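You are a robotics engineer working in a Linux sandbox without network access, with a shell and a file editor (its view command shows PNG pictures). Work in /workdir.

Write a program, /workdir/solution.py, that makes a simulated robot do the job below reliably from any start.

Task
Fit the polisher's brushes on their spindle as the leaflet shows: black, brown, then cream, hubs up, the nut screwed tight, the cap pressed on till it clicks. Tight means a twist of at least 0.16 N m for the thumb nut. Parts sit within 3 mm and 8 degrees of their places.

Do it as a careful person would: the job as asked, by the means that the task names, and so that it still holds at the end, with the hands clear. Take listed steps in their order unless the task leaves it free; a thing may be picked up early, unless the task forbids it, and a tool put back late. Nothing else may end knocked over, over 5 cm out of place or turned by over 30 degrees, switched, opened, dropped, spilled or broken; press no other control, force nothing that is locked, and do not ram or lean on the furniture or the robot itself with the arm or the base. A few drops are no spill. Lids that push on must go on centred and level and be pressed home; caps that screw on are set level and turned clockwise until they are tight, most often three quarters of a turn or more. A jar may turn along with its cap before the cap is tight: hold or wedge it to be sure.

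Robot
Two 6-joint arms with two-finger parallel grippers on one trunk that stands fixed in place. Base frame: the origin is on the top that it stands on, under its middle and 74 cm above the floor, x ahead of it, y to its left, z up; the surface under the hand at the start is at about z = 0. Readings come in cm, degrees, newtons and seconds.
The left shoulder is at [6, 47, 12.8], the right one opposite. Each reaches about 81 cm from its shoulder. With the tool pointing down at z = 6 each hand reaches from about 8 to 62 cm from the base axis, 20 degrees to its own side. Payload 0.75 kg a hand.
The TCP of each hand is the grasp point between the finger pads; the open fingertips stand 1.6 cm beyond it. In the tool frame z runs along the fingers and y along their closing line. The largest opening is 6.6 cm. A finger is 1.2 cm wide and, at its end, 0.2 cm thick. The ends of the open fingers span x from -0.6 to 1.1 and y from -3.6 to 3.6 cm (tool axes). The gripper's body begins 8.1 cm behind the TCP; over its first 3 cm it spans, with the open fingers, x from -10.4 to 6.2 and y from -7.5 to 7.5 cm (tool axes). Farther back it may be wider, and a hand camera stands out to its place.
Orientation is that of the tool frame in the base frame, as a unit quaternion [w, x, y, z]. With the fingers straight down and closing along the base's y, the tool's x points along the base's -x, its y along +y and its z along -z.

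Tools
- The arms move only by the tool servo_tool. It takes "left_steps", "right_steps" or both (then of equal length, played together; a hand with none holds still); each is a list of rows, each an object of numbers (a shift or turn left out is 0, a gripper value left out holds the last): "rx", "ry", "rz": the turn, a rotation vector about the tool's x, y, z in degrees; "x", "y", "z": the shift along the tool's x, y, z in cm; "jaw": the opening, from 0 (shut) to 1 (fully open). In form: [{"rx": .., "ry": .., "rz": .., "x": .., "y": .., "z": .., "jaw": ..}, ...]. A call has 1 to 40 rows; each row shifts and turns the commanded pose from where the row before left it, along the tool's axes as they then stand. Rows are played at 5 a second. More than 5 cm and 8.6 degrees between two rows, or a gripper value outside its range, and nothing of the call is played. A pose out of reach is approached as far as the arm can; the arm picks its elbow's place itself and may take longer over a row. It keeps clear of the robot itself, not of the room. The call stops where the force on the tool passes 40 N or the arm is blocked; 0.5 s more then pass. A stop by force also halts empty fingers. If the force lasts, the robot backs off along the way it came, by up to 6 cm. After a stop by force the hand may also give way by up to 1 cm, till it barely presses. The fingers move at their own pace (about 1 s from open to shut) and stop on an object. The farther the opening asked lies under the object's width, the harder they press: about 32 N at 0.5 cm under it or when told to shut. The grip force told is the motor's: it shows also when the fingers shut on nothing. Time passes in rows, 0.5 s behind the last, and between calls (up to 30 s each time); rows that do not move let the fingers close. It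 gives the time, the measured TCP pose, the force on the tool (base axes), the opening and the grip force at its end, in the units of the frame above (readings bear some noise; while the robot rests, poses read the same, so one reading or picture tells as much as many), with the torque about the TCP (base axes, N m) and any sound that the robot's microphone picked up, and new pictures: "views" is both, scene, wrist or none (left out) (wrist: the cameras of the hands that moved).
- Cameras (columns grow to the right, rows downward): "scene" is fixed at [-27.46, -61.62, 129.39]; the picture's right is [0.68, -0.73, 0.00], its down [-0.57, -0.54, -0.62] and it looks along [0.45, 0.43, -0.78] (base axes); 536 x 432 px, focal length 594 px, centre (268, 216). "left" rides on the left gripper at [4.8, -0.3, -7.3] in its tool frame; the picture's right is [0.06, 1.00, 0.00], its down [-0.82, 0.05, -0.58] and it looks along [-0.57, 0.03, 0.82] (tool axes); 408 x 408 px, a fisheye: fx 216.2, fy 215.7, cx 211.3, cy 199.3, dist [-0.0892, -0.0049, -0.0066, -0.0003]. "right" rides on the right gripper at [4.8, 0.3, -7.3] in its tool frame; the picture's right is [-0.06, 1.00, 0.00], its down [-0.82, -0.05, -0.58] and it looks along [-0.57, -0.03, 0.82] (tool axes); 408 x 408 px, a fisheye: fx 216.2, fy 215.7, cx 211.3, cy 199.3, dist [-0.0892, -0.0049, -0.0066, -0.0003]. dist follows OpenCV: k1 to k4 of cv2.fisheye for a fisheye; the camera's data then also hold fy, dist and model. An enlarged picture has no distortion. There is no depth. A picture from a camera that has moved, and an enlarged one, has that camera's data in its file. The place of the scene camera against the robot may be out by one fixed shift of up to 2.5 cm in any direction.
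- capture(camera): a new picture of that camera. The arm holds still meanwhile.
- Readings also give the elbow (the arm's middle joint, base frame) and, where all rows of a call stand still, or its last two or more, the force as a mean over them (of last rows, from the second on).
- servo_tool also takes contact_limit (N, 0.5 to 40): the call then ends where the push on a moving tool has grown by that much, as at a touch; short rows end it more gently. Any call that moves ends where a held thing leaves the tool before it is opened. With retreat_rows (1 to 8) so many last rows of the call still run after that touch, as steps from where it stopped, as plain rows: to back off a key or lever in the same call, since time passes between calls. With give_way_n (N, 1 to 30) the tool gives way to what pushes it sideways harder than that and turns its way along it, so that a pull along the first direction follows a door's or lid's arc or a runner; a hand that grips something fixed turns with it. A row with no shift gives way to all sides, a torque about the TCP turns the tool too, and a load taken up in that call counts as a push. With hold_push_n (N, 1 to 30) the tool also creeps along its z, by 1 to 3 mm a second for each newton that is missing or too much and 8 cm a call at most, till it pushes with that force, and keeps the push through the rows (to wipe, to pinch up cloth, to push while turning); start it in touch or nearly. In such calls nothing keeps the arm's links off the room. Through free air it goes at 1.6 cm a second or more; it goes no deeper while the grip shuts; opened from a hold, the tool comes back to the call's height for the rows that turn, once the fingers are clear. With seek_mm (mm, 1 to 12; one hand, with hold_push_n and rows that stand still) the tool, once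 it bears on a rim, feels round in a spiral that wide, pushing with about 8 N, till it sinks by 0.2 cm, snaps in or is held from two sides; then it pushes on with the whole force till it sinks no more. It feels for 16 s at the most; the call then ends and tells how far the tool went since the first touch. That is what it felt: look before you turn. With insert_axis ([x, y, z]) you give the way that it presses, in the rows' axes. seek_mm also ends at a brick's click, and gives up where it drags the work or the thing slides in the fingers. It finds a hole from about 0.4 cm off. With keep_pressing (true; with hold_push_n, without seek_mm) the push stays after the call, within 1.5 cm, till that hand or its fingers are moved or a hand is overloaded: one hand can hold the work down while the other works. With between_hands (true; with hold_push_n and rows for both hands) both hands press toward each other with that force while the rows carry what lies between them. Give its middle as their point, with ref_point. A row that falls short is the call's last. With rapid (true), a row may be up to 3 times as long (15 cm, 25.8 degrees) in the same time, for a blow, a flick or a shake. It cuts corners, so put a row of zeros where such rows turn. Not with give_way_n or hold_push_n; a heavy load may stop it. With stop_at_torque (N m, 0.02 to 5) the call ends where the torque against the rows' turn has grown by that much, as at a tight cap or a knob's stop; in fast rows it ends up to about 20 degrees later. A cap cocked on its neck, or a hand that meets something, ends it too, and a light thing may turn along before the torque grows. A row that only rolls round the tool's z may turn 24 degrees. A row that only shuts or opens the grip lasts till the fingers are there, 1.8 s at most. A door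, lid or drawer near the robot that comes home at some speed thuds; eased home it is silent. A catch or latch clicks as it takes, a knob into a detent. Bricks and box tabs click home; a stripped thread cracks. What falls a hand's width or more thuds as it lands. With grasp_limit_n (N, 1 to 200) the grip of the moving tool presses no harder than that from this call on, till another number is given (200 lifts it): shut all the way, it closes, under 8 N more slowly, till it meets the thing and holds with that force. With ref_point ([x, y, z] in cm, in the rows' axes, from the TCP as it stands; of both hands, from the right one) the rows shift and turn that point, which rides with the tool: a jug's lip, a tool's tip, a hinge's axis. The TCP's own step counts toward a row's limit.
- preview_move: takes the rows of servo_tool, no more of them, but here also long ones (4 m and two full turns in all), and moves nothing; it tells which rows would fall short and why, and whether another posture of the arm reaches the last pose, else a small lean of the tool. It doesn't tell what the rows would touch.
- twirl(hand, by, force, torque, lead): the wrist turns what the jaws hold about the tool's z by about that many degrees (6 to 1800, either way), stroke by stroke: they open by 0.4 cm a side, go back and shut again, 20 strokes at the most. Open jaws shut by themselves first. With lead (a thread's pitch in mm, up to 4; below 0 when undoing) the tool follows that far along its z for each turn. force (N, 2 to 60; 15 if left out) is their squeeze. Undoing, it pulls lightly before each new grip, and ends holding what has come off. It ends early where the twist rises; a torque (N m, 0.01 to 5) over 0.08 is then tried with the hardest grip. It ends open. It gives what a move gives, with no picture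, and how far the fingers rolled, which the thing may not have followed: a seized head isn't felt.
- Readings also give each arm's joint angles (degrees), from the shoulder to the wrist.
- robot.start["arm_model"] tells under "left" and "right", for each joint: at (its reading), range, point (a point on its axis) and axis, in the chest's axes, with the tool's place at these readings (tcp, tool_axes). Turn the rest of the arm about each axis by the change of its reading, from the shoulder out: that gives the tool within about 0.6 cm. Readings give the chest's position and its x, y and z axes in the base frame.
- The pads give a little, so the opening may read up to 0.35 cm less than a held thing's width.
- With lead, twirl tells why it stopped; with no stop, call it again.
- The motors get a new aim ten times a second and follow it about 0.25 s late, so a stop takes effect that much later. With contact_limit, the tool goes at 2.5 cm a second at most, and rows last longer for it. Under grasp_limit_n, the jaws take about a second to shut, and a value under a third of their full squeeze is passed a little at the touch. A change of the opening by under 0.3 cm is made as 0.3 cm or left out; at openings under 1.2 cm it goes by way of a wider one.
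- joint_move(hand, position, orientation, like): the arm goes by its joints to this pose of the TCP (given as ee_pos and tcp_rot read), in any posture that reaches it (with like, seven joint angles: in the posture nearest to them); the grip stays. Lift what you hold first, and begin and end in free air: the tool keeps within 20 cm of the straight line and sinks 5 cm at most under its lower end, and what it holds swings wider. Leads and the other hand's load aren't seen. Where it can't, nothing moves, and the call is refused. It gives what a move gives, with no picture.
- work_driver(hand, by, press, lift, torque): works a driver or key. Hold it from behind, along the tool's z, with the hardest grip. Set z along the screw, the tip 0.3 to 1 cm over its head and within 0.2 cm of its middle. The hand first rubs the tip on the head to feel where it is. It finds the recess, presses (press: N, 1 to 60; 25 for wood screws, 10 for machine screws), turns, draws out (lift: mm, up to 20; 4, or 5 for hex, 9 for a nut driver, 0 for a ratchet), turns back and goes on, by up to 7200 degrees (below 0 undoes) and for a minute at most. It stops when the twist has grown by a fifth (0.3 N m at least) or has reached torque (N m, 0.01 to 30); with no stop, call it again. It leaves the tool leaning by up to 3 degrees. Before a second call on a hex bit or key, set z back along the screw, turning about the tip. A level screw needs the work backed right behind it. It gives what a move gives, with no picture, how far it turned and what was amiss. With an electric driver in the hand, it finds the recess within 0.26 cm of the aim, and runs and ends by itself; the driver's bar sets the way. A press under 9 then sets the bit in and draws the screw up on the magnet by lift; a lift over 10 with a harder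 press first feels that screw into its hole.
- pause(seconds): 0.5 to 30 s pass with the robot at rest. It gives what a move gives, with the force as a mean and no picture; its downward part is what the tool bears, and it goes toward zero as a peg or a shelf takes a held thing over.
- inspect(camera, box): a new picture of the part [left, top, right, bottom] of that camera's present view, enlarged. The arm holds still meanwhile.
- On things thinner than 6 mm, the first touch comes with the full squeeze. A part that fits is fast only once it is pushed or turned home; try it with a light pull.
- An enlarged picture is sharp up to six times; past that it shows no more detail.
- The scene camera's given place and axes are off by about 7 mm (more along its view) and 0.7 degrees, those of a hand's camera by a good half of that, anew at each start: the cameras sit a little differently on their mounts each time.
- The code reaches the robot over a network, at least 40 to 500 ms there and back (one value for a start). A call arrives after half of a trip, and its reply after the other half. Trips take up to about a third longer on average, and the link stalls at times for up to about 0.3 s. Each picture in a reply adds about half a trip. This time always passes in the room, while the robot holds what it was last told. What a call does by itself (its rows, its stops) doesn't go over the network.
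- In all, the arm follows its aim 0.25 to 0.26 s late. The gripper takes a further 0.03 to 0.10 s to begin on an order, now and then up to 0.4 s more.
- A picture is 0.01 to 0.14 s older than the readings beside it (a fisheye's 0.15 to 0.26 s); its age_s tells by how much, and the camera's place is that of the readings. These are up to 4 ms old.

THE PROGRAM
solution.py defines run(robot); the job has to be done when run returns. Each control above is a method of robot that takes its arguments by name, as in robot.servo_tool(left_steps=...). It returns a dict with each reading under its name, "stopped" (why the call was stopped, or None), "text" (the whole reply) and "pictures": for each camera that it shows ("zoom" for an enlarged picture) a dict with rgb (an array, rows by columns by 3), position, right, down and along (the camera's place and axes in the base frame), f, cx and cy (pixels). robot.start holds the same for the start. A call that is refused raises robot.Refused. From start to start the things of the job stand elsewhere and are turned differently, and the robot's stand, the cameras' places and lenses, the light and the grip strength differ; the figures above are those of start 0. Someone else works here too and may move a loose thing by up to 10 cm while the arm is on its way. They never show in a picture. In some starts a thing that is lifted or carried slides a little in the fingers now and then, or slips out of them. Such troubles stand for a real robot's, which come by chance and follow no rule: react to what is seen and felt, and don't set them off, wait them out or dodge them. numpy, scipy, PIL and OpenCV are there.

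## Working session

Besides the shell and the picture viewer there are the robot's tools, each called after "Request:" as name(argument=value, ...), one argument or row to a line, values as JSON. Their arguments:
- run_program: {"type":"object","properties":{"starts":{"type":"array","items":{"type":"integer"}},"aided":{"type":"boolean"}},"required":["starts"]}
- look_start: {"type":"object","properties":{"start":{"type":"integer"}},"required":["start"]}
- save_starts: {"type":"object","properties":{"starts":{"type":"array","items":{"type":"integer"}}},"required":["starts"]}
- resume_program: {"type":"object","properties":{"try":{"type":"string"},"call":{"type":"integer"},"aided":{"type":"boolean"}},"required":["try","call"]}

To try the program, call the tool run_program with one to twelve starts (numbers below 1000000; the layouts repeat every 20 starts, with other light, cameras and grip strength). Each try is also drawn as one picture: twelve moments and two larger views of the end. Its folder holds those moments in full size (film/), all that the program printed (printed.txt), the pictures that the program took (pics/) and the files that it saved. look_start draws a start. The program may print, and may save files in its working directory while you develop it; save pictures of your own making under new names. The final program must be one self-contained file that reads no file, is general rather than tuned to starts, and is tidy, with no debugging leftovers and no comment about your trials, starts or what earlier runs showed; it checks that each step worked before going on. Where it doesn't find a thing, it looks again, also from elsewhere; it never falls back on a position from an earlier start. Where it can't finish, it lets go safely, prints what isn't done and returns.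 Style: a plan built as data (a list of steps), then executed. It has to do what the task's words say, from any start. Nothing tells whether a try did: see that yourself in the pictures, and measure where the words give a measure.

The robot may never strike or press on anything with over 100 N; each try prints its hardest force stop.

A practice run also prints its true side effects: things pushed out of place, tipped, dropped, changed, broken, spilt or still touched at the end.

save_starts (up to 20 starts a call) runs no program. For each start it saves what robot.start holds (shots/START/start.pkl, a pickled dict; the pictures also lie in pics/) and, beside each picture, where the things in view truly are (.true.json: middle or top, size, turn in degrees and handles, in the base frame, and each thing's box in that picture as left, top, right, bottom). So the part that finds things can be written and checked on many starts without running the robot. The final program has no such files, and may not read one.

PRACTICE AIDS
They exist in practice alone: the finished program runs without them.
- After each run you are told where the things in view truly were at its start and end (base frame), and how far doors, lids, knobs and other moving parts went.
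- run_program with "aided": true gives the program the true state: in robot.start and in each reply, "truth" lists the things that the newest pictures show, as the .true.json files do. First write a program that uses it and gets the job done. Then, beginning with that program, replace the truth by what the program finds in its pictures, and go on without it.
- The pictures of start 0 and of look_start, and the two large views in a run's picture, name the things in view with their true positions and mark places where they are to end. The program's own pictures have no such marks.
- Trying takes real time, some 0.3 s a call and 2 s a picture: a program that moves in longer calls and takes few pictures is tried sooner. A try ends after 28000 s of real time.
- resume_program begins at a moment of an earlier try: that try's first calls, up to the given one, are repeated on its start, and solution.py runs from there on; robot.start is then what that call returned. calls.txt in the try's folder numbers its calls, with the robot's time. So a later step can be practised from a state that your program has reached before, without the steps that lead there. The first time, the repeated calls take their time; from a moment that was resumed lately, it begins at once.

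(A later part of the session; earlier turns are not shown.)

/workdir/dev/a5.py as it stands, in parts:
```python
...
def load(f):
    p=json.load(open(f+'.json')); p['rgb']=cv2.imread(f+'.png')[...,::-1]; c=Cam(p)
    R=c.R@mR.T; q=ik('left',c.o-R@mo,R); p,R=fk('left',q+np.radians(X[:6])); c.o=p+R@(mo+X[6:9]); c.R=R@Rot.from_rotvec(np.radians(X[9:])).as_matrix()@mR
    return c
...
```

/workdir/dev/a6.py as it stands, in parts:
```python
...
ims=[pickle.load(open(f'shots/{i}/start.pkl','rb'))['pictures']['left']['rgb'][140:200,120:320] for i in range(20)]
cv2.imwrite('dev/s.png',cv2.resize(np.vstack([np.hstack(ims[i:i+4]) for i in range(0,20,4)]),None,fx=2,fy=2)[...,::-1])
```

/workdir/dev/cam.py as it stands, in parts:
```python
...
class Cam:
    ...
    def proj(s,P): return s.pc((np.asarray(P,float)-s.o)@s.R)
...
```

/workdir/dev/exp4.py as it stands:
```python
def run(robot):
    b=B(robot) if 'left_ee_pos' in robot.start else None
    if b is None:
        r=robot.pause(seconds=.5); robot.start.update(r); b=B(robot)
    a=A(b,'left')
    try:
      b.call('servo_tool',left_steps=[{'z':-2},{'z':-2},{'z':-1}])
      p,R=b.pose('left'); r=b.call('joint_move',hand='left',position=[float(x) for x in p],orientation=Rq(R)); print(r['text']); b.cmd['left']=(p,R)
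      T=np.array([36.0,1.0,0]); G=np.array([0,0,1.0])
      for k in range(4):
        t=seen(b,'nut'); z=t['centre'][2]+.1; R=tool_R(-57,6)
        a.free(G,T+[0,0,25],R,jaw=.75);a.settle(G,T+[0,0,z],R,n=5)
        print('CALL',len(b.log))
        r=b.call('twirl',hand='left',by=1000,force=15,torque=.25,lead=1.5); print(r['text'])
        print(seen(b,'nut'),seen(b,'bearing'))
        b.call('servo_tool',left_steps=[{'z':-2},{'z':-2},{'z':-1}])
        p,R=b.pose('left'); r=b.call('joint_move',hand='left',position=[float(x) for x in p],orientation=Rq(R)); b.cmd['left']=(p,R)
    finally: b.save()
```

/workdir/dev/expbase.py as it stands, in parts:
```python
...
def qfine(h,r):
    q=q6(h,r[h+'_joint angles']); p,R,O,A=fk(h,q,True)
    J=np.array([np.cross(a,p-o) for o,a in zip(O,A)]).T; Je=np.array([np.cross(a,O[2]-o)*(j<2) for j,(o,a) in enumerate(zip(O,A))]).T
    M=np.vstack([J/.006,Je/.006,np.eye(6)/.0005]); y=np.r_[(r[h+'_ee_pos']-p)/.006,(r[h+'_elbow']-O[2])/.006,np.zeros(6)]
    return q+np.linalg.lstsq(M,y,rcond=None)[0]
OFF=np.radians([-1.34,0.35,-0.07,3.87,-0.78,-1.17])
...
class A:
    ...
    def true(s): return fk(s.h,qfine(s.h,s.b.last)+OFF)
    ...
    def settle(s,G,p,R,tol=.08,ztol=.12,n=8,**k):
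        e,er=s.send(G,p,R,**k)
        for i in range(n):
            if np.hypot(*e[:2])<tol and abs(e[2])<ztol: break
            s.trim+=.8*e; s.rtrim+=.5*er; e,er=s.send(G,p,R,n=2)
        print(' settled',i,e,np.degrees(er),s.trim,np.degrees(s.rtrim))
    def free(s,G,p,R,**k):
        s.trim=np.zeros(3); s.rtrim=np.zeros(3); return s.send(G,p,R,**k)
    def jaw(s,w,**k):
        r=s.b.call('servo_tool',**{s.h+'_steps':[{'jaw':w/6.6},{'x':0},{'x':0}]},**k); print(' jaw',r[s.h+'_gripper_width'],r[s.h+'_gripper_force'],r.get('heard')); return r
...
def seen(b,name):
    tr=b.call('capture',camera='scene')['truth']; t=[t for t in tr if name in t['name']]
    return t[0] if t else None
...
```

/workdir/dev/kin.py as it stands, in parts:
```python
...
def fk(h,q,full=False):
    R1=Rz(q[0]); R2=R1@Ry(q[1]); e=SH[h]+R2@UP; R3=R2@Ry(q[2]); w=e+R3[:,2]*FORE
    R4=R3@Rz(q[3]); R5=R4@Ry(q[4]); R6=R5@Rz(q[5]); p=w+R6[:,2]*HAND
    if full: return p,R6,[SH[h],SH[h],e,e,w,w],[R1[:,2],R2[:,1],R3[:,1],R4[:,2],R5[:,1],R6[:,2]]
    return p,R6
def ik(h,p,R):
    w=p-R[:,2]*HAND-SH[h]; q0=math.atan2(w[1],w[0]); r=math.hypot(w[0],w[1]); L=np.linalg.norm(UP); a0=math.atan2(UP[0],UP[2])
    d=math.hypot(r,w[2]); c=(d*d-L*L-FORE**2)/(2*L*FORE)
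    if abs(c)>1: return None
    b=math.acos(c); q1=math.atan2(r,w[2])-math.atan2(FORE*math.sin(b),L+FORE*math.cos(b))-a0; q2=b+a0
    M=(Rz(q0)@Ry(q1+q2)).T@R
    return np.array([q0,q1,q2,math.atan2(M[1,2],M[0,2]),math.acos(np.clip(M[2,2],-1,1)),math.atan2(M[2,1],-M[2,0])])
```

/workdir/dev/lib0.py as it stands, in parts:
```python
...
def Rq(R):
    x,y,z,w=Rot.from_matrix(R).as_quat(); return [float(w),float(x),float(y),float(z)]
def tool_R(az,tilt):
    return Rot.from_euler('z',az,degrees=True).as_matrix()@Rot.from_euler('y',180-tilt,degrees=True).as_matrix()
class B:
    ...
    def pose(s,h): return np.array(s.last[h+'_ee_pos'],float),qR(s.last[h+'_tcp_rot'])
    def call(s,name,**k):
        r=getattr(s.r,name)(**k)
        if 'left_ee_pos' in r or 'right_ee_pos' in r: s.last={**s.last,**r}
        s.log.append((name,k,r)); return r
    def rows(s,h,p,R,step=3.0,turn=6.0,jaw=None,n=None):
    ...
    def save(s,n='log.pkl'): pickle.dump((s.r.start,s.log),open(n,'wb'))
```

```bash
cd /workdir; sed -i 's/a.free(G,T+\[0,0,25\],R,jaw=.75);a.settle/a.free(G,T+[0,0,24],tool_R(-57,12),jaw=.75);a.free(G,T+[0,0,z+1],tool_R(-57,10));a.settle/; s/R=tool_R(-57,6)/R=tool_R(-57,7)/' dev/exp4.py; cat dev/lib0.py dev/kin.py dev/cam.py dev/expbase.py dev/exp4.py > solution.py; python3 - <<'E'
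exec(open('solution.py').read())
for tilt in (0,3,5,7,10,12):
  for z in (19.5,20.5,22,24):
    R=tool_R(-57,tilt); q=ik('left',np.array([36,1,z])-R@[0,0,1],R); print(tilt,z,None if q is None else np.degrees(q).round(1))
E
```

```text
0 19.5 None
0 20.5 None
0 22 None
0 24 None
3 19.5 [-56.9  48.6  17.2  -0.  111.2   0.1]
3 20.5 None
3 22 None
3 24 None
5 19.5 [-56.9  42.4  29.3  -0.  103.3   0.1]
5 20.5 [-56.9  45.   22.4  -0.  107.7   0.1]
5 22 None
5 24 None
7 19.5 [-56.9  38.7  36.2  -0.   98.1   0.1]
7 20.5 [-56.9  40.1  31.7  -0.  101.2   0.1]
7 22 [-56.9  44.   21.2  -0.  107.8   0.1]
7 24 None
10 19.5 [-56.9  34.4  44.1  -0.   91.5   0.1]
10 20.5 [-56.9  35.2  40.7  -0.   94.1   0.1]
10 22 [-56.9  37.   34.6  -0.   98.4   0.1]
10 24 [-56.9  42.1  21.   -0.  106.9   0.1]
12 19.5 [-56.9  32.1  48.5  -0.   87.5   0.1]
12 20.5 [-56.9  32.6  45.5  -0.   89.9   0.1]
12 22 [-56.9  33.9  40.3  -0.   93.7   0.1]
12 24 [-56.9  36.9  31.1  -0.  100.1   0.1]
```

Request:
resume_program(
  try="011_start0",
  call=113,
  aided=true,
)

```text
start 0: the program ran to its end; ended at 419 s after 58 calls; force stops 0; side effects: bs nut is still touched; picture: runs/013_start0/film.png
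truly, at the start (base frame, cm): brush flange middle [15.5, 7.2, 0.5], turned 165.0 degrees; wheel brush middle [54.2, 12.6, 1.8], turned -71.0 degrees; spacer ring middle [43.5, 22.8, 0.6], turned 107.0 degrees; wheel brush middle [41.7, -16.9, 1.8], turned -144.0 degrees; spacer ring middle [54.2, -2.3, 0.6], turned 39.0 degrees; wheel brush middle [39.8, 37.0, 1.8], turned -168.0 degrees; brush flange middle [44.8, -29.4, 0.5], turned 19.0 degrees; ball bearing middle [16.0, -2.0, 0.5], turned 19.0 degrees; thumb nut middle [25.8, 21.1, 0.7], turned -137.0 degrees; end cap middle [29.6, 1.4, 0.8], turned 84.0 degrees
truly, at the end (base frame, cm): brush flange middle [15.5, 7.2, 0.5], turned 165.0 degrees; wheel brush middle [54.2, 12.6, 1.8], turned -71.0 degrees; spacer ring middle [43.5, 22.8, 0.6], turned 107.0 degrees; wheel brush middle [41.7, -16.9, 1.8], turned -144.0 degrees; spacer ring middle [54.2, -2.3, 0.6], turned 39.0 degrees; wheel brush middle [39.8, 37.0, 1.8], turned -168.0 degrees; brush flange middle [44.8, -29.4, 0.5], turned 19.0 degrees; ball bearing middle [35.8, 1.0, 19.1], turned 33.0 degrees; thumb nut middle [35.8, 1.0, 20.3], turned 170.0 degrees; end cap middle [29.6, 1.4, 0.8], turned 84.0 degrees; leaflet middle [70.9, -19.6, 13.3], turned -86.0 degrees
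': 0, 'foot_top_z': [19.8, 21.2]} {'name': 'ball bearing', 'centre': [35.8, 1.0, 19.1], 'size': [3.0, 3.0, 0.9], 'yaw': 37.0, 'tilt': 2, 'foot_top_z': [18.5, 19.6]}
 settled 4 [0.04 0.02 0.43] [-0.61 -0.46  0.06] [-0.23  0.06  2.01] [-1.66 -1.17 -0.02]
CALL 39
clock: 364.0
left_ee_pos: [35.99, 1.07, 17.21]
left_tcp_rot: [0.05, 0.904, -0.423, 0.027]
left_wrist_force: [0.0, 0.1, -1.3]
left_mean force: [-0.71, 0.89, -0.03]
left_torque: [-0.15, 0.0, 0.01]
left_gripper_width: 2.24
left_gripper_force: 15.3
left_joint angles: [55.6, 38.2, 0.0, 43.4, 3.4, 92.8, -174.3]
left_elbow: [19.1, 27.81, 32.7]
right_ee_pos: [30.1, -46.99, 32.44]
right_tcp_rot: [-0.006, -0.002, 1.0, -0.001]
right_wrist_force: [0.4, -0.1, 0.4]
right_mean force: [0.03, 0.06, -0.08]
right_torque: [-0.03, 0.04, 0.01]
right_gripper_width: 6.59
right_gripper_force: 0.1
right_joint angles: [0.1, -19.1, 0.0, 91.0, -0.1, 108.8, -0.2]
right_elbow: [1.79, -47.0, 43.1]
chest position: [0.01, 0.03, 12.79]
chest axes: [[1.0, 0.0, 0.0], [0.0, 1.0, 0.0], [0.0, 0.0, 1.0]]
fingers rolled: 202.0
strokes: 4
stopped: the grip shut on nothing
{'name': 'thumb nut', 'centre': [35.8, 1.0, 20.4], 'size': [3.4, 3.4, 1.4], 'yaw': -39.0, 'tilt': 0, 'foot_top_z': [19.7, 21.1]} {'name': 'ball bearing', 'centre': [35.8, 1.0, 19.1], 'size': [3.0, 3.0, 0.9], 'yaw': 36.0, 'tilt': 2, 'foot_top_z': [18.5, 19.6]}
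 settled 4 [0.02 0.09 0.09] [-0.35 -0.19  0.08] [-0.27  0.07  2.26] [-1.94 -1.32 -0.28]
CALL 53
clock: 416.1
left_ee_pos: [35.71, 1.42, 20.21]
left_tcp_rot: [0.053, 0.899, -0.434, 0.032]
left_wrist_force: [2.6, -1.5, 1.3]
left_torque: [-0.07, 0.12, 0.01]
left_gripper_width: 3.12
left_gripper_force: 15.9
left_joint angles: [55.6, 37.9, 0.0, 38.2, 3.5, 97.7, -175.4]
left_elbow: [19.08, 27.89, 32.79]
right_ee_pos: [30.1, -46.99, 32.44]
right_tcp_rot: [-0.006, -0.002, 1.0, -0.001]
right_wrist_force: [-0.8, 0.8, 0.8]
right_torque: [-0.02, 0.01, 0.01]
right_gripper_width: 6.59
right_gripper_force: 0.2
right_joint angles: [0.1, -19.1, 0.0, 91.0, -0.1, 108.8, -0.2]
right_elbow: [1.79, -47.0, 43.1]
chest position: [0.01, 0.03, 12.79]
chest axes: [[1.0, 0.0, 0.0], [0.0, 1.0, 0.0], [0.0, 0.0, 1.0]]
fingers rolled: 153.0
strokes: 5
stopped: the arm has no room for the strokes
{'name': 'thumb nut', 'centre': [35.8, 1.0, 20.3], 'size': [3.4, 3.4, 1.4], 'yaw': 169.0, 'tilt': 0, 'foot_top_z': [19.6, 21.0]} {'name': 'ball bearing', 'centre': [35.8, 1.0, 19.1], 'size': [3.0, 3.0, 0.9], 'yaw': 33.0, 'tilt': 4, 'foot_top_z': [18.5, 19.7]}
```

```bash
cd /workdir; grep -E "settled|CALL|left_ee_pos|left_joint|left_gripper_w|rolled|strokes|stopped|name|clock" runs/013_start0/printed.txt | cut -c1-330
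```

```text
clock: 149.6
left_ee_pos: [35.36, 2.94, 26.01]
left_gripper_width: 4.96
left_joint angles: [54.8, 31.0, 0.0, 39.4, 4.1, 97.7, -1.1]
 settled 4 [0.01 0.09 0.33] [-0.38 -0.21  0.08] [-0.21  0.15  1.74] [-1.66 -1.11 -0.22]
CALL 11
clock: 203.5
left_ee_pos: [36.01, 1.38, 21.98]
left_gripper_width: 6.59
left_joint angles: [55.2, 42.2, 0.0, 26.9, 4.2, 105.2, -16.1]
stopped: the force on the tool changed by as much as was asked; the commanded pose is now the measured one
fingers rolled: 151.0
strokes: 3
{'name': 'thumb nut', 'centre': [35.8, 1.0, 20.6], 'size': [3.4, 3.4, 1.4], 'yaw': 79.0, 'tilt': 0, 'foot_top_z': [19.9, 21.3]} {'name': 'ball bearing', 'centre': [35.8, 1.0, 19.0], 'size': [3.0, 3.0, 0.9], 'yaw': 49.0, 'tilt': 3, 'foot_top_z': [18.5, 19.6]}
 settled 4 [ 0.03 -0.06 -0.11] [-0.34 -0.32  0.11] [-0.28  0.1   2.  ] [-1.66 -1.18 -0.08]
CALL 25
clock: 270.9
left_ee_pos: [35.68, 2.1, 22.4]
left_gripper_width: 6.58
left_joint angles: [55.4, 40.1, 0.0, 29.8, 3.3, 105.0, -175.1]
stopped: the force on the tool changed by as much as was asked; the commanded pose is now the measured one
fingers rolled: 263.0
strokes: 3
{'name': 'thumb nut', 'centre': [35.8, 1.0, 20.5], 'size': [3.4, 3.4, 1.4], 'yaw': 169.0, 'tilt': 0, 'foot_top_z': [19.8, 21.2]} {'name': 'ball bearing', 'centre': [35.8, 1.0, 19.1], 'size': [3.0, 3.0, 0.9], 'yaw': 37.0, 'tilt': 2, 'foot_top_z': [18.5, 19.6]}
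 settled 4 [0.04 0.02 0.43] [-0.61 -0.46  0.06] [-0.23  0.06  2.01] [-1.66 -1.17 -0.02]
CALL 39
clock: 364.0
left_ee_pos: [35.99, 1.07, 17.21]
left_gripper_width: 2.24
left_joint angles: [55.6, 38.2, 0.0, 43.4, 3.4, 92.8, -174.3]
fingers rolled: 202.0
strokes: 4
stopped: the grip shut on nothing
{'name': 'thumb nut', 'centre': [35.8, 1.0, 20.4], 'size': [3.4, 3.4, 1.4], 'yaw': -39.0, 'tilt': 0, 'foot_top_z': [19.7, 21.1]} {'name': 'ball bearing', 'centre': [35.8, 1.0, 19.1], 'size': [3.0, 3.0, 0.9], 'yaw': 36.0, 'tilt': 2, 'foot_top_z': [18.5, 19.6]}
 settled 4 [0.02 0.09 0.09] [-0.35 -0.19  0.08] [-0.27  0.07  2.26] [-1.94 -1.32 -0.28]
CALL 53
clock: 416.1
left_ee_pos: [35.71, 1.42, 20.21]
left_gripper_width: 3.12
left_joint angles: [55.6, 37.9, 0.0, 38.2, 3.5, 97.7, -175.4]
fingers rolled: 153.0
strokes: 5
stopped: the arm has no room for the strokes
{'name': 'thumb nut', 'centre': [35.8, 1.0, 20.3], 'size': [3.4, 3.4, 1.4], 'yaw': 169.0, 'tilt': 0, 'foot_top_z': [19.6, 21.0]} {'name': 'ball bearing', 'centre': [35.8, 1.0, 19.1], 'size': [3.0, 3.0, 0.9], 'yaw': 33.0, 'tilt': 4, 'foot_top_z': [18.5, 19.7]}
```

```bash
cd /workdir; cat > dev/exp5.py <<'E'
def rel(b,h,d,n=2,**k):
    p,R=b.pose(h); d=R.T@np.array(d,float)/n
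    r=b.call('servo_tool',**{h+'_steps':[dict(x=float(d[0]),y=float(d[1]),z=float(d[2]))]*n+[{'x':0}]*3},**k)
    pt,Rt=fk(h,qfine(h,r)+OFF)
    print('rel',pt+Rt@[.1,0,1],r[h+'_mean force'],r[h+'_torque'],r[h+'_gripper_width'],r['stopped'],r.get('heard')); return r
def run(robot):
    b=B(robot); a=A(b,'left')
    try:
      a.jaw(0,grasp_limit_n=200)
      for k in range(14):
        r=rel(b,'left',[0,0,-.4]); print(seen(b,'bearing'))
        if r['stopped']: break
    finally: b.save()
E
cat dev/lib0.py dev/kin.py dev/cam.py dev/expbase.py dev/exp5.py > solution.py
```

```text
(no output)
```

Request:
resume_program(
  try="011_start0",
  call=56,
  aided=true,
)

```text
start 0: the program ran to its end; ended at 101 s after 29 calls; force stops 0; side effects: bs bearing is still touched; picture: runs/014_start0/film.png
truly, at the start (base frame, cm): brush flange middle [15.5, 7.2, 0.5], turned 165.0 degrees; wheel brush middle [54.2, 12.6, 1.8], turned -71.0 degrees; spacer ring middle [43.5, 22.8, 0.6], turned 107.0 degrees; wheel brush middle [41.7, -16.9, 1.8], turned -144.0 degrees; spacer ring middle [54.2, -2.3, 0.6], turned 39.0 degrees; wheel brush middle [39.8, 37.0, 1.8], turned -168.0 degrees; brush flange middle [44.8, -29.4, 0.5], turned 19.0 degrees; ball bearing middle [16.0, -2.0, 0.5], turned 19.0 degrees; thumb nut middle [25.8, 21.1, 0.7], turned -137.0 degrees; end cap middle [29.6, 1.4, 0.8], turned 84.0 degrees
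truly, at the end (base frame, cm): brush flange middle [15.5, 7.2, 0.5], turned 165.0 degrees; wheel brush middle [54.2, 12.6, 1.8], turned -71.0 degrees; spacer ring middle [43.5, 22.8, 0.6], turned 107.0 degrees; wheel brush middle [41.7, -16.9, 1.8], turned -144.0 degrees; spacer ring middle [54.2, -2.3, 0.6], turned 39.0 degrees; wheel brush middle [39.8, 37.0, 1.8], turned -168.0 degrees; brush flange middle [44.8, -29.4, 0.5], turned 19.0 degrees; ball bearing middle [35.8, 1.0, 18.5], turned 46.0 degrees; thumb nut middle [25.8, 21.1, 0.7], turned -137.0 degrees; end cap middle [29.6, 1.4, 0.8], turned 84.0 degrees; leaflet middle [70.9, -19.6, 13.3], turned -86.0 degrees
33, 1.9, 14.94] [0.18, 0.04, 0.01] 2.82 None None
{'name': 'ball bearing', 'centre': [35.8, 1.0, 19.0], 'size': [3.0, 3.0, 0.9], 'yaw': 47.0, 'tilt': 2, 'foot_top_z': [18.4, 19.5]}
rel [36.23  0.89 19.05] [-1.99, 3.21, 16.44] [0.15, 0.0, 0.0] 2.82 None None
{'name': 'ball bearing', 'centre': [35.8, 1.0, 18.8], 'size': [3.0, 3.0, 0.9], 'yaw': 47.0, 'tilt': 2, 'foot_top_z': [18.3, 19.4]}
rel [36.22  0.85 18.87] [-2.82, 4.93, 18.09] [0.14, 0.02, 0.01] 2.82 None None
{'name': 'ball bearing', 'centre': [35.8, 1.0, 18.6], 'size': [3.0, 3.0, 0.9], 'yaw': 47.0, 'tilt': 2, 'foot_top_z': [18.1, 19.1]}
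rel [36.21  0.89 18.67] [-3.51, 6.15, 19.42] [0.16, 0.05, -0.01] 2.82 None None
{'name': 'ball bearing', 'centre': [35.8, 1.0, 18.4], 'size': [3.0, 3.0, 0.9], 'yaw': 47.0, 'tilt': 1, 'foot_top_z': [17.9, 18.9]}
rel [36.22  0.85 18.62] [-4.56, 7.46, 22.1] [0.22, 0.03, 0.04] 2.82 None None
{'name': 'ball bearing', 'centre': [35.8, 1.0, 18.4], 'size': [3.0, 3.0, 0.9], 'yaw': 47.0, 'tilt': 0, 'foot_top_z': [18.0, 18.9]}
rel [36.27  0.78 18.44] [-3.28, 6.33, 23.2] [0.18, 0.05, -0.06] 2.82 None None
{'name': 'ball bearing', 'centre': [35.8, 1.0, 18.4], 'size': [3.0, 3.0, 0.9], 'yaw': 47.0, 'tilt': 0, 'foot_top_z': [18.0, 18.9]}
rel [36.33  0.69 18.25] [-1.67, 3.62, 21.38] [0.17, -0.01, -0.1] 2.82 None None
{'name': 'ball bearing', 'centre': [35.8, 1.0, 18.4], 'size': [3.0, 3.0, 0.9], 'yaw': 47.0, 'tilt': 0, 'foot_top_z': [18.0, 18.9]}
rel [36.36  0.63 18.04] [-1.78, 3.33, 21.47] [0.19, -0.07, -0.08] 2.82 None None
{'name': 'ball bearing', 'centre': [35.8, 1.0, 18.4], 'size': [3.0, 3.0, 0.9], 'yaw': 47.0, 'tilt': 0, 'foot_top_z': [18.0, 18.9]}
rel [36.41  0.6  17.84] [-1.14, 2.14, 21.52] [0.14, -0.05, -0.02] 2.78 None None
{'name': 'ball bearing', 'centre': [35.8, 1.0, 18.4], 'size': [3.0, 3.0, 0.9], 'yaw': 47.0, 'tilt': 0, 'foot_top_z': [18.0, 18.9]}
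rel [36.28  0.74 15.65] [1.88, -2.51, 13.26] [0.02, -0.12, -0.04] 2.27 None None
{'name': 'ball bearing', 'centre': [35.8, 1.0, 18.5], 'size': [3.0, 3.0, 0.9], 'yaw': 46.0, 'tilt': 4, 'foot_top_z': [17.9, 19.1]}
rel [36.28  0.73 15.61] [0.91, -1.04, 15.45] [0.11, -0.02, -0.02] 2.27 None None
{'name': 'ball bearing', 'centre': [35.8, 1.0, 18.5], 'size': [3.0, 3.0, 0.9], 'yaw': 46.0, 'tilt': 4, 'foot_top_z': [17.9, 19.1]}
rel [36.28  0.7  15.42] [0.87, -1.01, 15.03] [0.13, -0.02, -0.04] 2.24 None None
{'name': 'ball bearing', 'centre': [35.8, 1.0, 18.5], 'size': [3.0, 3.0, 0.9], 'yaw': 46.0, 'tilt': 3, 'foot_top_z': [17.9, 19.0]}
```

```bash
cd /workdir; cut -c1-200 runs/014_start0/printed.txt | head -12; python3 - <<'E'
import pickle
s,log=pickle.load(open('runs/014_start0/log.pkl','rb'))
for n,k,r in log:
    if n=='servo_tool' and ('heard' in r['text'] or 'click' in r['text']): print(r['text'])
E
```

```text
 jaw 2.82 31.5 None
rel [36.21  0.88 19.28] [-0.68, 1.57, 11.93] [0.18, 0.06, -0.05] 2.82 None None
{'name': 'ball bearing', 'centre': [35.8, 1.0, 19.1], 'size': [3.0, 3.0, 0.9], 'yaw': 47.0, 'tilt': 3, 'foot_top_z': [18.5, 19.6]}
rel [36.22  0.89 19.27] [-1.64, 2.82, 13.99] [0.18, 0.05, -0.02] 2.82 None None
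{'name': 'ball bearing', 'centre': [35.8, 1.0, 19.0], 'size': [3.0, 3.0, 0.9], 'yaw': 47.0, 'tilt': 2, 'foot_top_z': [18.5, 19.6]}
rel [36.23  0.86 19.15] [-1.33, 1.9, 14.94] [0.18, 0.04, 0.01] 2.82 None None
{'name': 'ball bearing', 'centre': [35.8, 1.0, 19.0], 'size': [3.0, 3.0, 0.9], 'yaw': 47.0, 'tilt': 2, 'foot_top_z': [18.4, 19.5]}
rel [36.23  0.89 19.05] [-1.99, 3.21, 16.44] [0.15, 0.0, 0.0] 2.82 None None
{'name': 'ball bearing', 'centre': [35.8, 1.0, 18.8], 'size': [3.0, 3.0, 0.9], 'yaw': 47.0, 'tilt': 2, 'foot_top_z': [18.3, 19.4]}
rel [36.22  0.85 18.87] [-2.82, 4.93, 18.09] [0.14, 0.02, 0.01] 2.82 None None
{'name': 'ball bearing', 'centre': [35.8, 1.0, 18.6], 'size': [3.0, 3.0, 0.9], 'yaw': 47.0, 'tilt': 2, 'foot_top_z': [18.1, 19.1]}
rel [36.21  0.89 18.67] [-3.51, 6.15, 19.42] [0.16, 0.05, -0.01] 2.82 None None
```

```bash
cd /workdir; ls pics start0/pics; ls runs/003_start0/pics | head -30
```

```text
pics:

start0/pics:
000_left.json
000_left.png
000_right.json
000_right.png
000_scene.json
000_scene.png
000_left.json
000_left.png
000_right.json
000_right.png
000_scene.json
000_scene.png
007_left.json
007_left.png
012_left.json
012_left.png
013_zoom.json
013_zoom.png
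014_zoom.json
014_zoom.png
037_left.json
037_left.png
039_left.json
039_left.png
040_zoom.json
040_zoom.png
044_left.json
044_left.png
046_left.json
046_left.png
047_zoom.json
047_zoom.png
050_left.json
050_left.png
053_left.json
053_left.png
```

```bash
cd /workdir; cat > dev/exp6.py <<'E'
def shot(b,a,w=34):
    c=Cam(b.r.start['pictures']['scene']); p,R=a.true(); u=c.proj(p-R[:,2]*10); s=w/2*594/np.linalg.norm(p-c.o)
    b.call('inspect',camera='scene',box=[int(u[0]-s),int(u[1]-s),int(u[0]+s),int(u[1]+s)])
def run(robot):
    b=B(robot); a=A(b,'left')
    try:
      c=Cam(b.r.start['pictures']['scene']); P=np.array([42,-3,38.]); v=(P-c.o)/np.linalg.norm(P-c.o)
      z=np.cross(v,[0,0,1]); z/=np.linalg.norm(z); z*=-np.sign(z[1]); 
      for k,(y) in enumerate([v,np.cross(z,v),-v,-np.cross(z,v)]):
        R=np.array([np.cross(y,z),y,z]).T
        try: r=b.call('joint_move',hand='left',position=[float(x) for x in P],orientation=Rq(R))
        except Exception as e: print(e); continue
        print(r['left_joint angles']); shot(b,a)
        if k==1:
          b.call('servo_tool',left_steps=[{'jaw':.3}]); shot(b,a); b.call('servo_tool',left_steps=[{'jaw':1}])
    finally: b.save()
E
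cat dev/lib0.py dev/kin.py dev/cam.py dev/expbase.py dev/exp6.py > solution.py
```

```text
(no output)
```

Request:
run_program(
  starts=[0],
  aided=true,
)

```text
start 0: the program ran to its end; ended at 16 s after 11 calls; force stops 0; side effects: none; picture: runs/015_start0/film.png
truly, at the start (base frame, cm): brush flange middle [15.5, 7.2, 0.5], turned 165.0 degrees; wheel brush middle [54.2, 12.6, 1.8], turned -71.0 degrees; spacer ring middle [43.5, 22.8, 0.6], turned 107.0 degrees; wheel brush middle [41.7, -16.9, 1.8], turned -144.0 degrees; spacer ring middle [54.2, -2.3, 0.6], turned 39.0 degrees; wheel brush middle [39.8, 37.0, 1.8], turned -168.0 degrees; brush flange middle [44.8, -29.4, 0.5], turned 19.0 degrees; ball bearing middle [16.0, -2.0, 0.5], turned 19.0 degrees; thumb nut middle [25.8, 21.1, 0.7], turned -137.0 degrees; end cap middle [29.6, 1.4, 0.8], turned 84.0 degrees
truly, at the end (base frame, cm): brush flange middle [15.5, 7.2, 0.5], turned 165.0 degrees; wheel brush middle [54.2, 12.6, 1.8], turned -71.0 degrees; spacer ring middle [43.5, 22.8, 0.6], turned 107.0 degrees; wheel brush middle [41.7, -16.9, 1.8], turned -144.0 degrees; spacer ring middle [54.2, -2.3, 0.6], turned 39.0 degrees; wheel brush middle [39.8, 37.0, 1.8], turned -168.0 degrees; brush flange middle [44.8, -29.4, 0.5], turned 19.0 degrees; ball bearing middle [16.0, -2.0, 0.5], turned 19.0 degrees; thumb nut middle [25.8, 21.1, 0.7], turned -137.0 degrees; end cap middle [29.6, 1.4, 0.8], turned 84.0 degrees; leaflet middle [70.9, -19.6, 13.3], turned -86.0 degrees
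[56.1, 11.9, 0.0, 84.1, 47.7, -8.1, -2.1]
[56.3, 12.0, 0.0, 84.4, 49.3, -8.4, -93.8]
[56.3, 12.1, 0.0, 84.3, -128.7, 8.4, -5.7]
[56.3, 12.1, 0.0, 84.4, -132.0, 8.7, -92.0]
```

```bash
cd /workdir; rm -f dev/s.png; cat > dev/a8.py <<'E'
exec(open('solution.py').read())
s,log=pickle.load(open('runs/015_start0/log.pkl','rb'))
ims=[];last=None
for n,k,r in log:
    if 'left_ee_pos' in r: last=r
    if n=='inspect':
        c=Cam(r['pictures']['zoom']); p,R=fk('left',qfine('left',last)+OFF)
        v=R.T@(p-c.o); ax=0 if abs(v[1])>abs(v[0]) else 1
        zz,xx=np.meshgrid(np.arange(6,-27,-.05),np.arange(-13,13,.05),indexing='xy')
        P=p+zz[...,None]*R[:,2]+xx[...,None]*R[:,ax]; u=c.proj(P).astype('f4')
        im=cv2.remap(c.rgb,u[...,0],u[...,1],cv2.INTER_LINEAR); im=(255*(im/255)**.5).astype('u1')
        for t in range(-25,6,5): cv2.line(im,(int((6-t)*20),0),(int((6-t)*20),520),(255,255,0),1); cv2.putText(im,str(t),(int((6-t)*20),15),0,.5,(255,0,0))
        for t in range(-10,11,5): cv2.line(im,(0,int((13+t)*20)),(660,int((13+t)*20)),(255,255,0),1); cv2.putText(im,'xy'[ax]+str(t),(0,int((13+t)*20)),0,.5,(255,0,0))
        ims.append(im); print(c.rgb.shape)
cv2.imwrite('dev/s.png',np.vstack([np.hstack(ims[:2]),np.hstack([ims[3],ims[2]])])[...,::-1])
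E
python3 dev/a8.py
```

```text
(432, 536, 3)
(432, 536, 3)
(432, 536, 3)
(432, 536, 3)
(432, 536, 3)
```

View /workdir/dev/s.png

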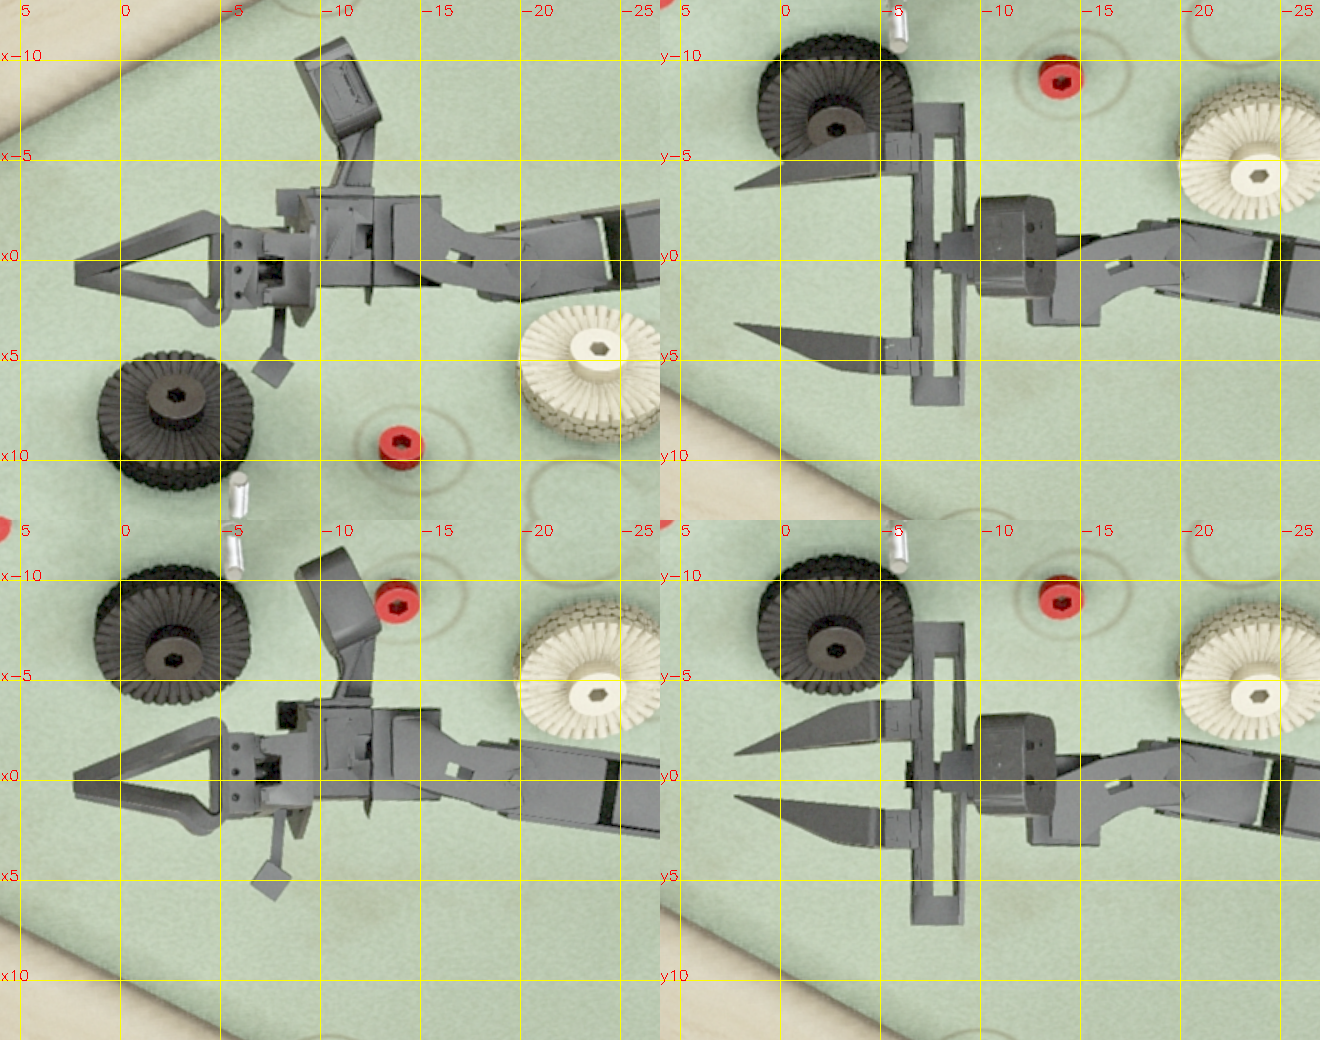

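```bash
cd /workdir; cat > dev/exp7.py <<'E'
def path(a,G,pts,**k):
    b=a.b; rows=[]; p0,R0=b.cmd[a.h]
    for p,R,jaw in pts:
        pc,Rc=fk(a.h,ik(a.h,p-R@G,R)-OFF); pc=pc+a.trim
        d=R0.T@(pc-p0); w=np.degrees(Rot.from_matrix(R0.T@Rc).as_rotvec()); row=dict(zip(('x','y','z','rx','ry','rz'),map(float,[*d,*w])))
        if jaw is not None: row['jaw']=jaw/6.6
        rows.append(row); p0,R0=pc,Rc
    b.cmd[a.h]=(p0,R0); r=b.call('servo_tool',**{a.h+'_steps':rows},**k)
    pt,Rt=a.true(); e=p-(pt+Rt@G); er=np.degrees(Rot.from_matrix(R@Rt.T).as_rotvec())
    print('  e',e,er,'F',r[a.h+'_wrist_force'],'T',r[a.h+'_torque'],'w',r[a.h+'_gripper_width'],r['stopped'],r.get('heard',''),r['clock']); return e,er,r
def resync(b,up=5):
    b.call('servo_tool',left_steps=[{'z':-up/3}]*3)
    p,R=b.pose('left'); r=b.call('joint_move',hand='left',position=[float(x) for x in p],orientation=Rq(R)); b.cmd['left']=(p,R)
def run(robot):
    b=B(robot); a=A(b,'left')
    try:
      resync(b)
      T=np.array([36.08,1.0,19.7]); G=np.array([0.1,0,1.0]); TL=20
      a.free(G,T+[0,0,4],tool_R(-57,TL),jaw=.7); a.free(G,T+[0,0,4],tool_R(-57+56,TL)); a.settle(G,T,tool_R(-57+56,TL),n=4); a.rtrim*=0
      az=np.linspace(56,-56,15)
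      for k in range(34):
        print('stroke',k,'call',len(b.log))
        P=[(T,tool_R(-57+x,TL),None) for x in az]
        b.call('servo_tool',left_steps=[{'jaw':0.}],grasp_limit_n=200)
        e,er,r=path(a,G,P+P[-1:]*2)
        b.call('servo_tool',left_steps=[{'jaw':4.4/6.6}])
        t=b.call('capture',camera='scene')['truth'] if k%3==0 or k>18 else []
        print([(x['name'],x['centre'][2],x['yaw'],x['tilt']) for x in t if x['name'] in('thumb nut','ball bearing')])
        e,er,r=path(a,G,P[::-1]); a.trim+=.5*e*[.5,.5,1]
    finally: b.save()
E
cat dev/lib0.py dev/kin.py dev/cam.py dev/expbase.py dev/exp7.py > solution.py
```

```text
(no output)
```

Request:
resume_program(
  try="011_start0",
  call=113,
  aided=true,
)

```text
start 0: the program ran to its end; ended at 507 s after 167 calls; force stops 0; side effects: none; picture: runs/016_start0/film.png
truly, at the start (base frame, cm): brush flange middle [15.5, 7.2, 0.5], turned 165.0 degrees; wheel brush middle [54.2, 12.6, 1.8], turned -71.0 degrees; spacer ring middle [43.5, 22.8, 0.6], turned 107.0 degrees; wheel brush middle [41.7, -16.9, 1.8], turned -144.0 degrees; spacer ring middle [54.2, -2.3, 0.6], turned 39.0 degrees; wheel brush middle [39.8, 37.0, 1.8], turned -168.0 degrees; brush flange middle [44.8, -29.4, 0.5], turned 19.0 degrees; ball bearing middle [16.0, -2.0, 0.5], turned 19.0 degrees; thumb nut middle [25.8, 21.1, 0.7], turned -137.0 degrees; end cap middle [29.6, 1.4, 0.8], turned 84.0 degrees
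truly, at the end (base frame, cm): brush flange middle [15.5, 7.2, 0.5], turned 165.0 degrees; wheel brush middle [54.2, 12.6, 1.8], turned -71.0 degrees; spacer ring middle [43.5, 22.8, 0.6], turned 107.0 degrees; wheel brush middle [41.7, -16.9, 1.8], turned -144.0 degrees; spacer ring middle [54.2, -2.3, 0.6], turned 39.0 degrees; wheel brush middle [39.8, 37.0, 1.8], turned -168.0 degrees; brush flange middle [44.8, -29.4, 0.5], turned 19.0 degrees; ball bearing middle [35.8, 1.0, 18.6], turned 7.0 degrees; thumb nut middle [35.8, 1.0, 19.7], turned -131.0 degrees; end cap middle [29.6, 1.4, 0.8], turned 84.0 degrees; leaflet middle [70.9, -19.6, 13.3], turned -86.0 degrees
l bearing', 18.6, 7.0, 0), ('thumb nut', 19.7, -131.0, 0)]
  e [0.04 0.03 0.05] [-0.83 -0.7   0.11] F [-3.1, 7.5, -3.7] T [-0.07, 0.0, -0.05] w 4.4 None  424.5
stroke 26 call 127
  e [ 0.99  1.76 -0.06] [1.   0.47 2.04] F [2.3, -13.6, -6.0] T [-0.18, -0.17, -0.19] w 2.38 None  429.7
[('ball bearing', 18.6, 7.0, 0), ('thumb nut', 19.7, -131.0, 0)]
  e [-0.05  0.15 -0.05] [-0.78 -0.7  -0.  ] F [-4.2, 7.7, -3.7] T [-0.12, -0.03, -0.07] w 4.38 None  434.9
stroke 27 call 132
  e [ 0.97  1.74 -0.08] [1.12 0.51 2.15] F [2.8, -13.5, -5.5] T [-0.18, -0.17, -0.2] w 2.38 None  440.0
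[('ball bearing', 18.6, 7.0, 0), ('thumb nut', 19.7, -131.0, 0)]
  e [ 0.02  0.04 -0.  ] [-0.92 -0.7   0.1 ] F [-3.9, 7.3, -3.3] T [-0.03, 0.02, -0.05] w 4.38 None  445.0
stroke 28 call 137
  e [ 0.96  1.75 -0.07] [1.28 0.74 2.31] F [3.6, -15.7, -5.9] T [-0.19, -0.17, -0.2] w 2.4 None  450.3
[('ball bearing', 18.6, 7.0, 0), ('thumb nut', 19.7, -131.0, 0)]
  e [ 0.03  0.09 -0.05] [-0.87 -0.74 -0.04] F [-2.9, 7.9, -3.7] T [-0.11, -0.03, -0.01] w 4.4 None  455.3
stroke 29 call 142
  e [ 0.99  1.77 -0.13] [1.32 0.59 2.29] F [4.5, -15.4, -3.9] T [-0.2, -0.22, -0.17] w 2.34 None  460.4
[('ball bearing', 18.6, 7.0, 0), ('thumb nut', 19.7, -131.0, 0)]
  e [0.01 0.05 0.02] [-0.99 -0.62 -0.11] F [-3.5, 8.2, -2.8] T [-0.08, -0.03, -0.06] w 4.43 None  465.8
stroke 30 call 147
  e [ 0.97  1.76 -0.03] [0.79 0.38 2.06] F [2.4, -14.0, -6.3] T [-0.18, -0.09, -0.17] w 2.38 None  470.9
[('ball bearing', 18.6, 7.0, 0), ('thumb nut', 19.7, -131.0, 0)]
  e [0.04 0.09 0.06] [-1.02 -0.68  0.24] F [-3.9, 8.0, -3.0] T [-0.06, 0.04, -0.04] w 4.37 None  476.0
stroke 31 call 152
  e [ 0.95  1.75 -0.05] [1.22 0.62 2.25] F [3.3, -15.3, -5.0] T [-0.18, -0.16, -0.18] w 2.42 None  481.1
[('ball bearing', 18.6, 7.0, 0), ('thumb nut', 19.7, -131.0, 0)]
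  e [0.03 0.07 0.  ] [-0.84 -0.8  -0.02] F [-4.2, 7.4, -3.5] T [-0.13, 0.0, -0.05] w 4.42 None  486.1
stroke 32 call 157
  e [ 0.99  1.77 -0.12] [0.72 0.28 1.91] F [2.6, -12.5, -6.7] T [-0.21, -0.16, -0.16] w 2.34 None  491.2
[('ball bearing', 18.6, 7.0, 0), ('thumb nut', 19.7, -131.0, 0)]
  e [0.07 0.18 0.08] [-0.87 -0.67  0.02] F [-3.0, 7.3, -2.8] T [-0.09, 0.01, -0.05] w 4.43 None  496.3
stroke 33 call 162
  e [0.95 1.73 0.02] [0.96 0.41 2.07] F [2.4, -15.1, -5.8] T [-0.2, -0.18, -0.19] w 2.43 None  501.4
[('ball bearing', 18.6, 7.0, 0), ('thumb nut', 19.7, -131.0, 0)]
  e [-0.04  0.08  0.06] [-0.93 -0.94 -0.18] F [-3.7, 7.4, -2.9] T [-0.08, 0.0, -0.03] w 4.43 None  506.6
```

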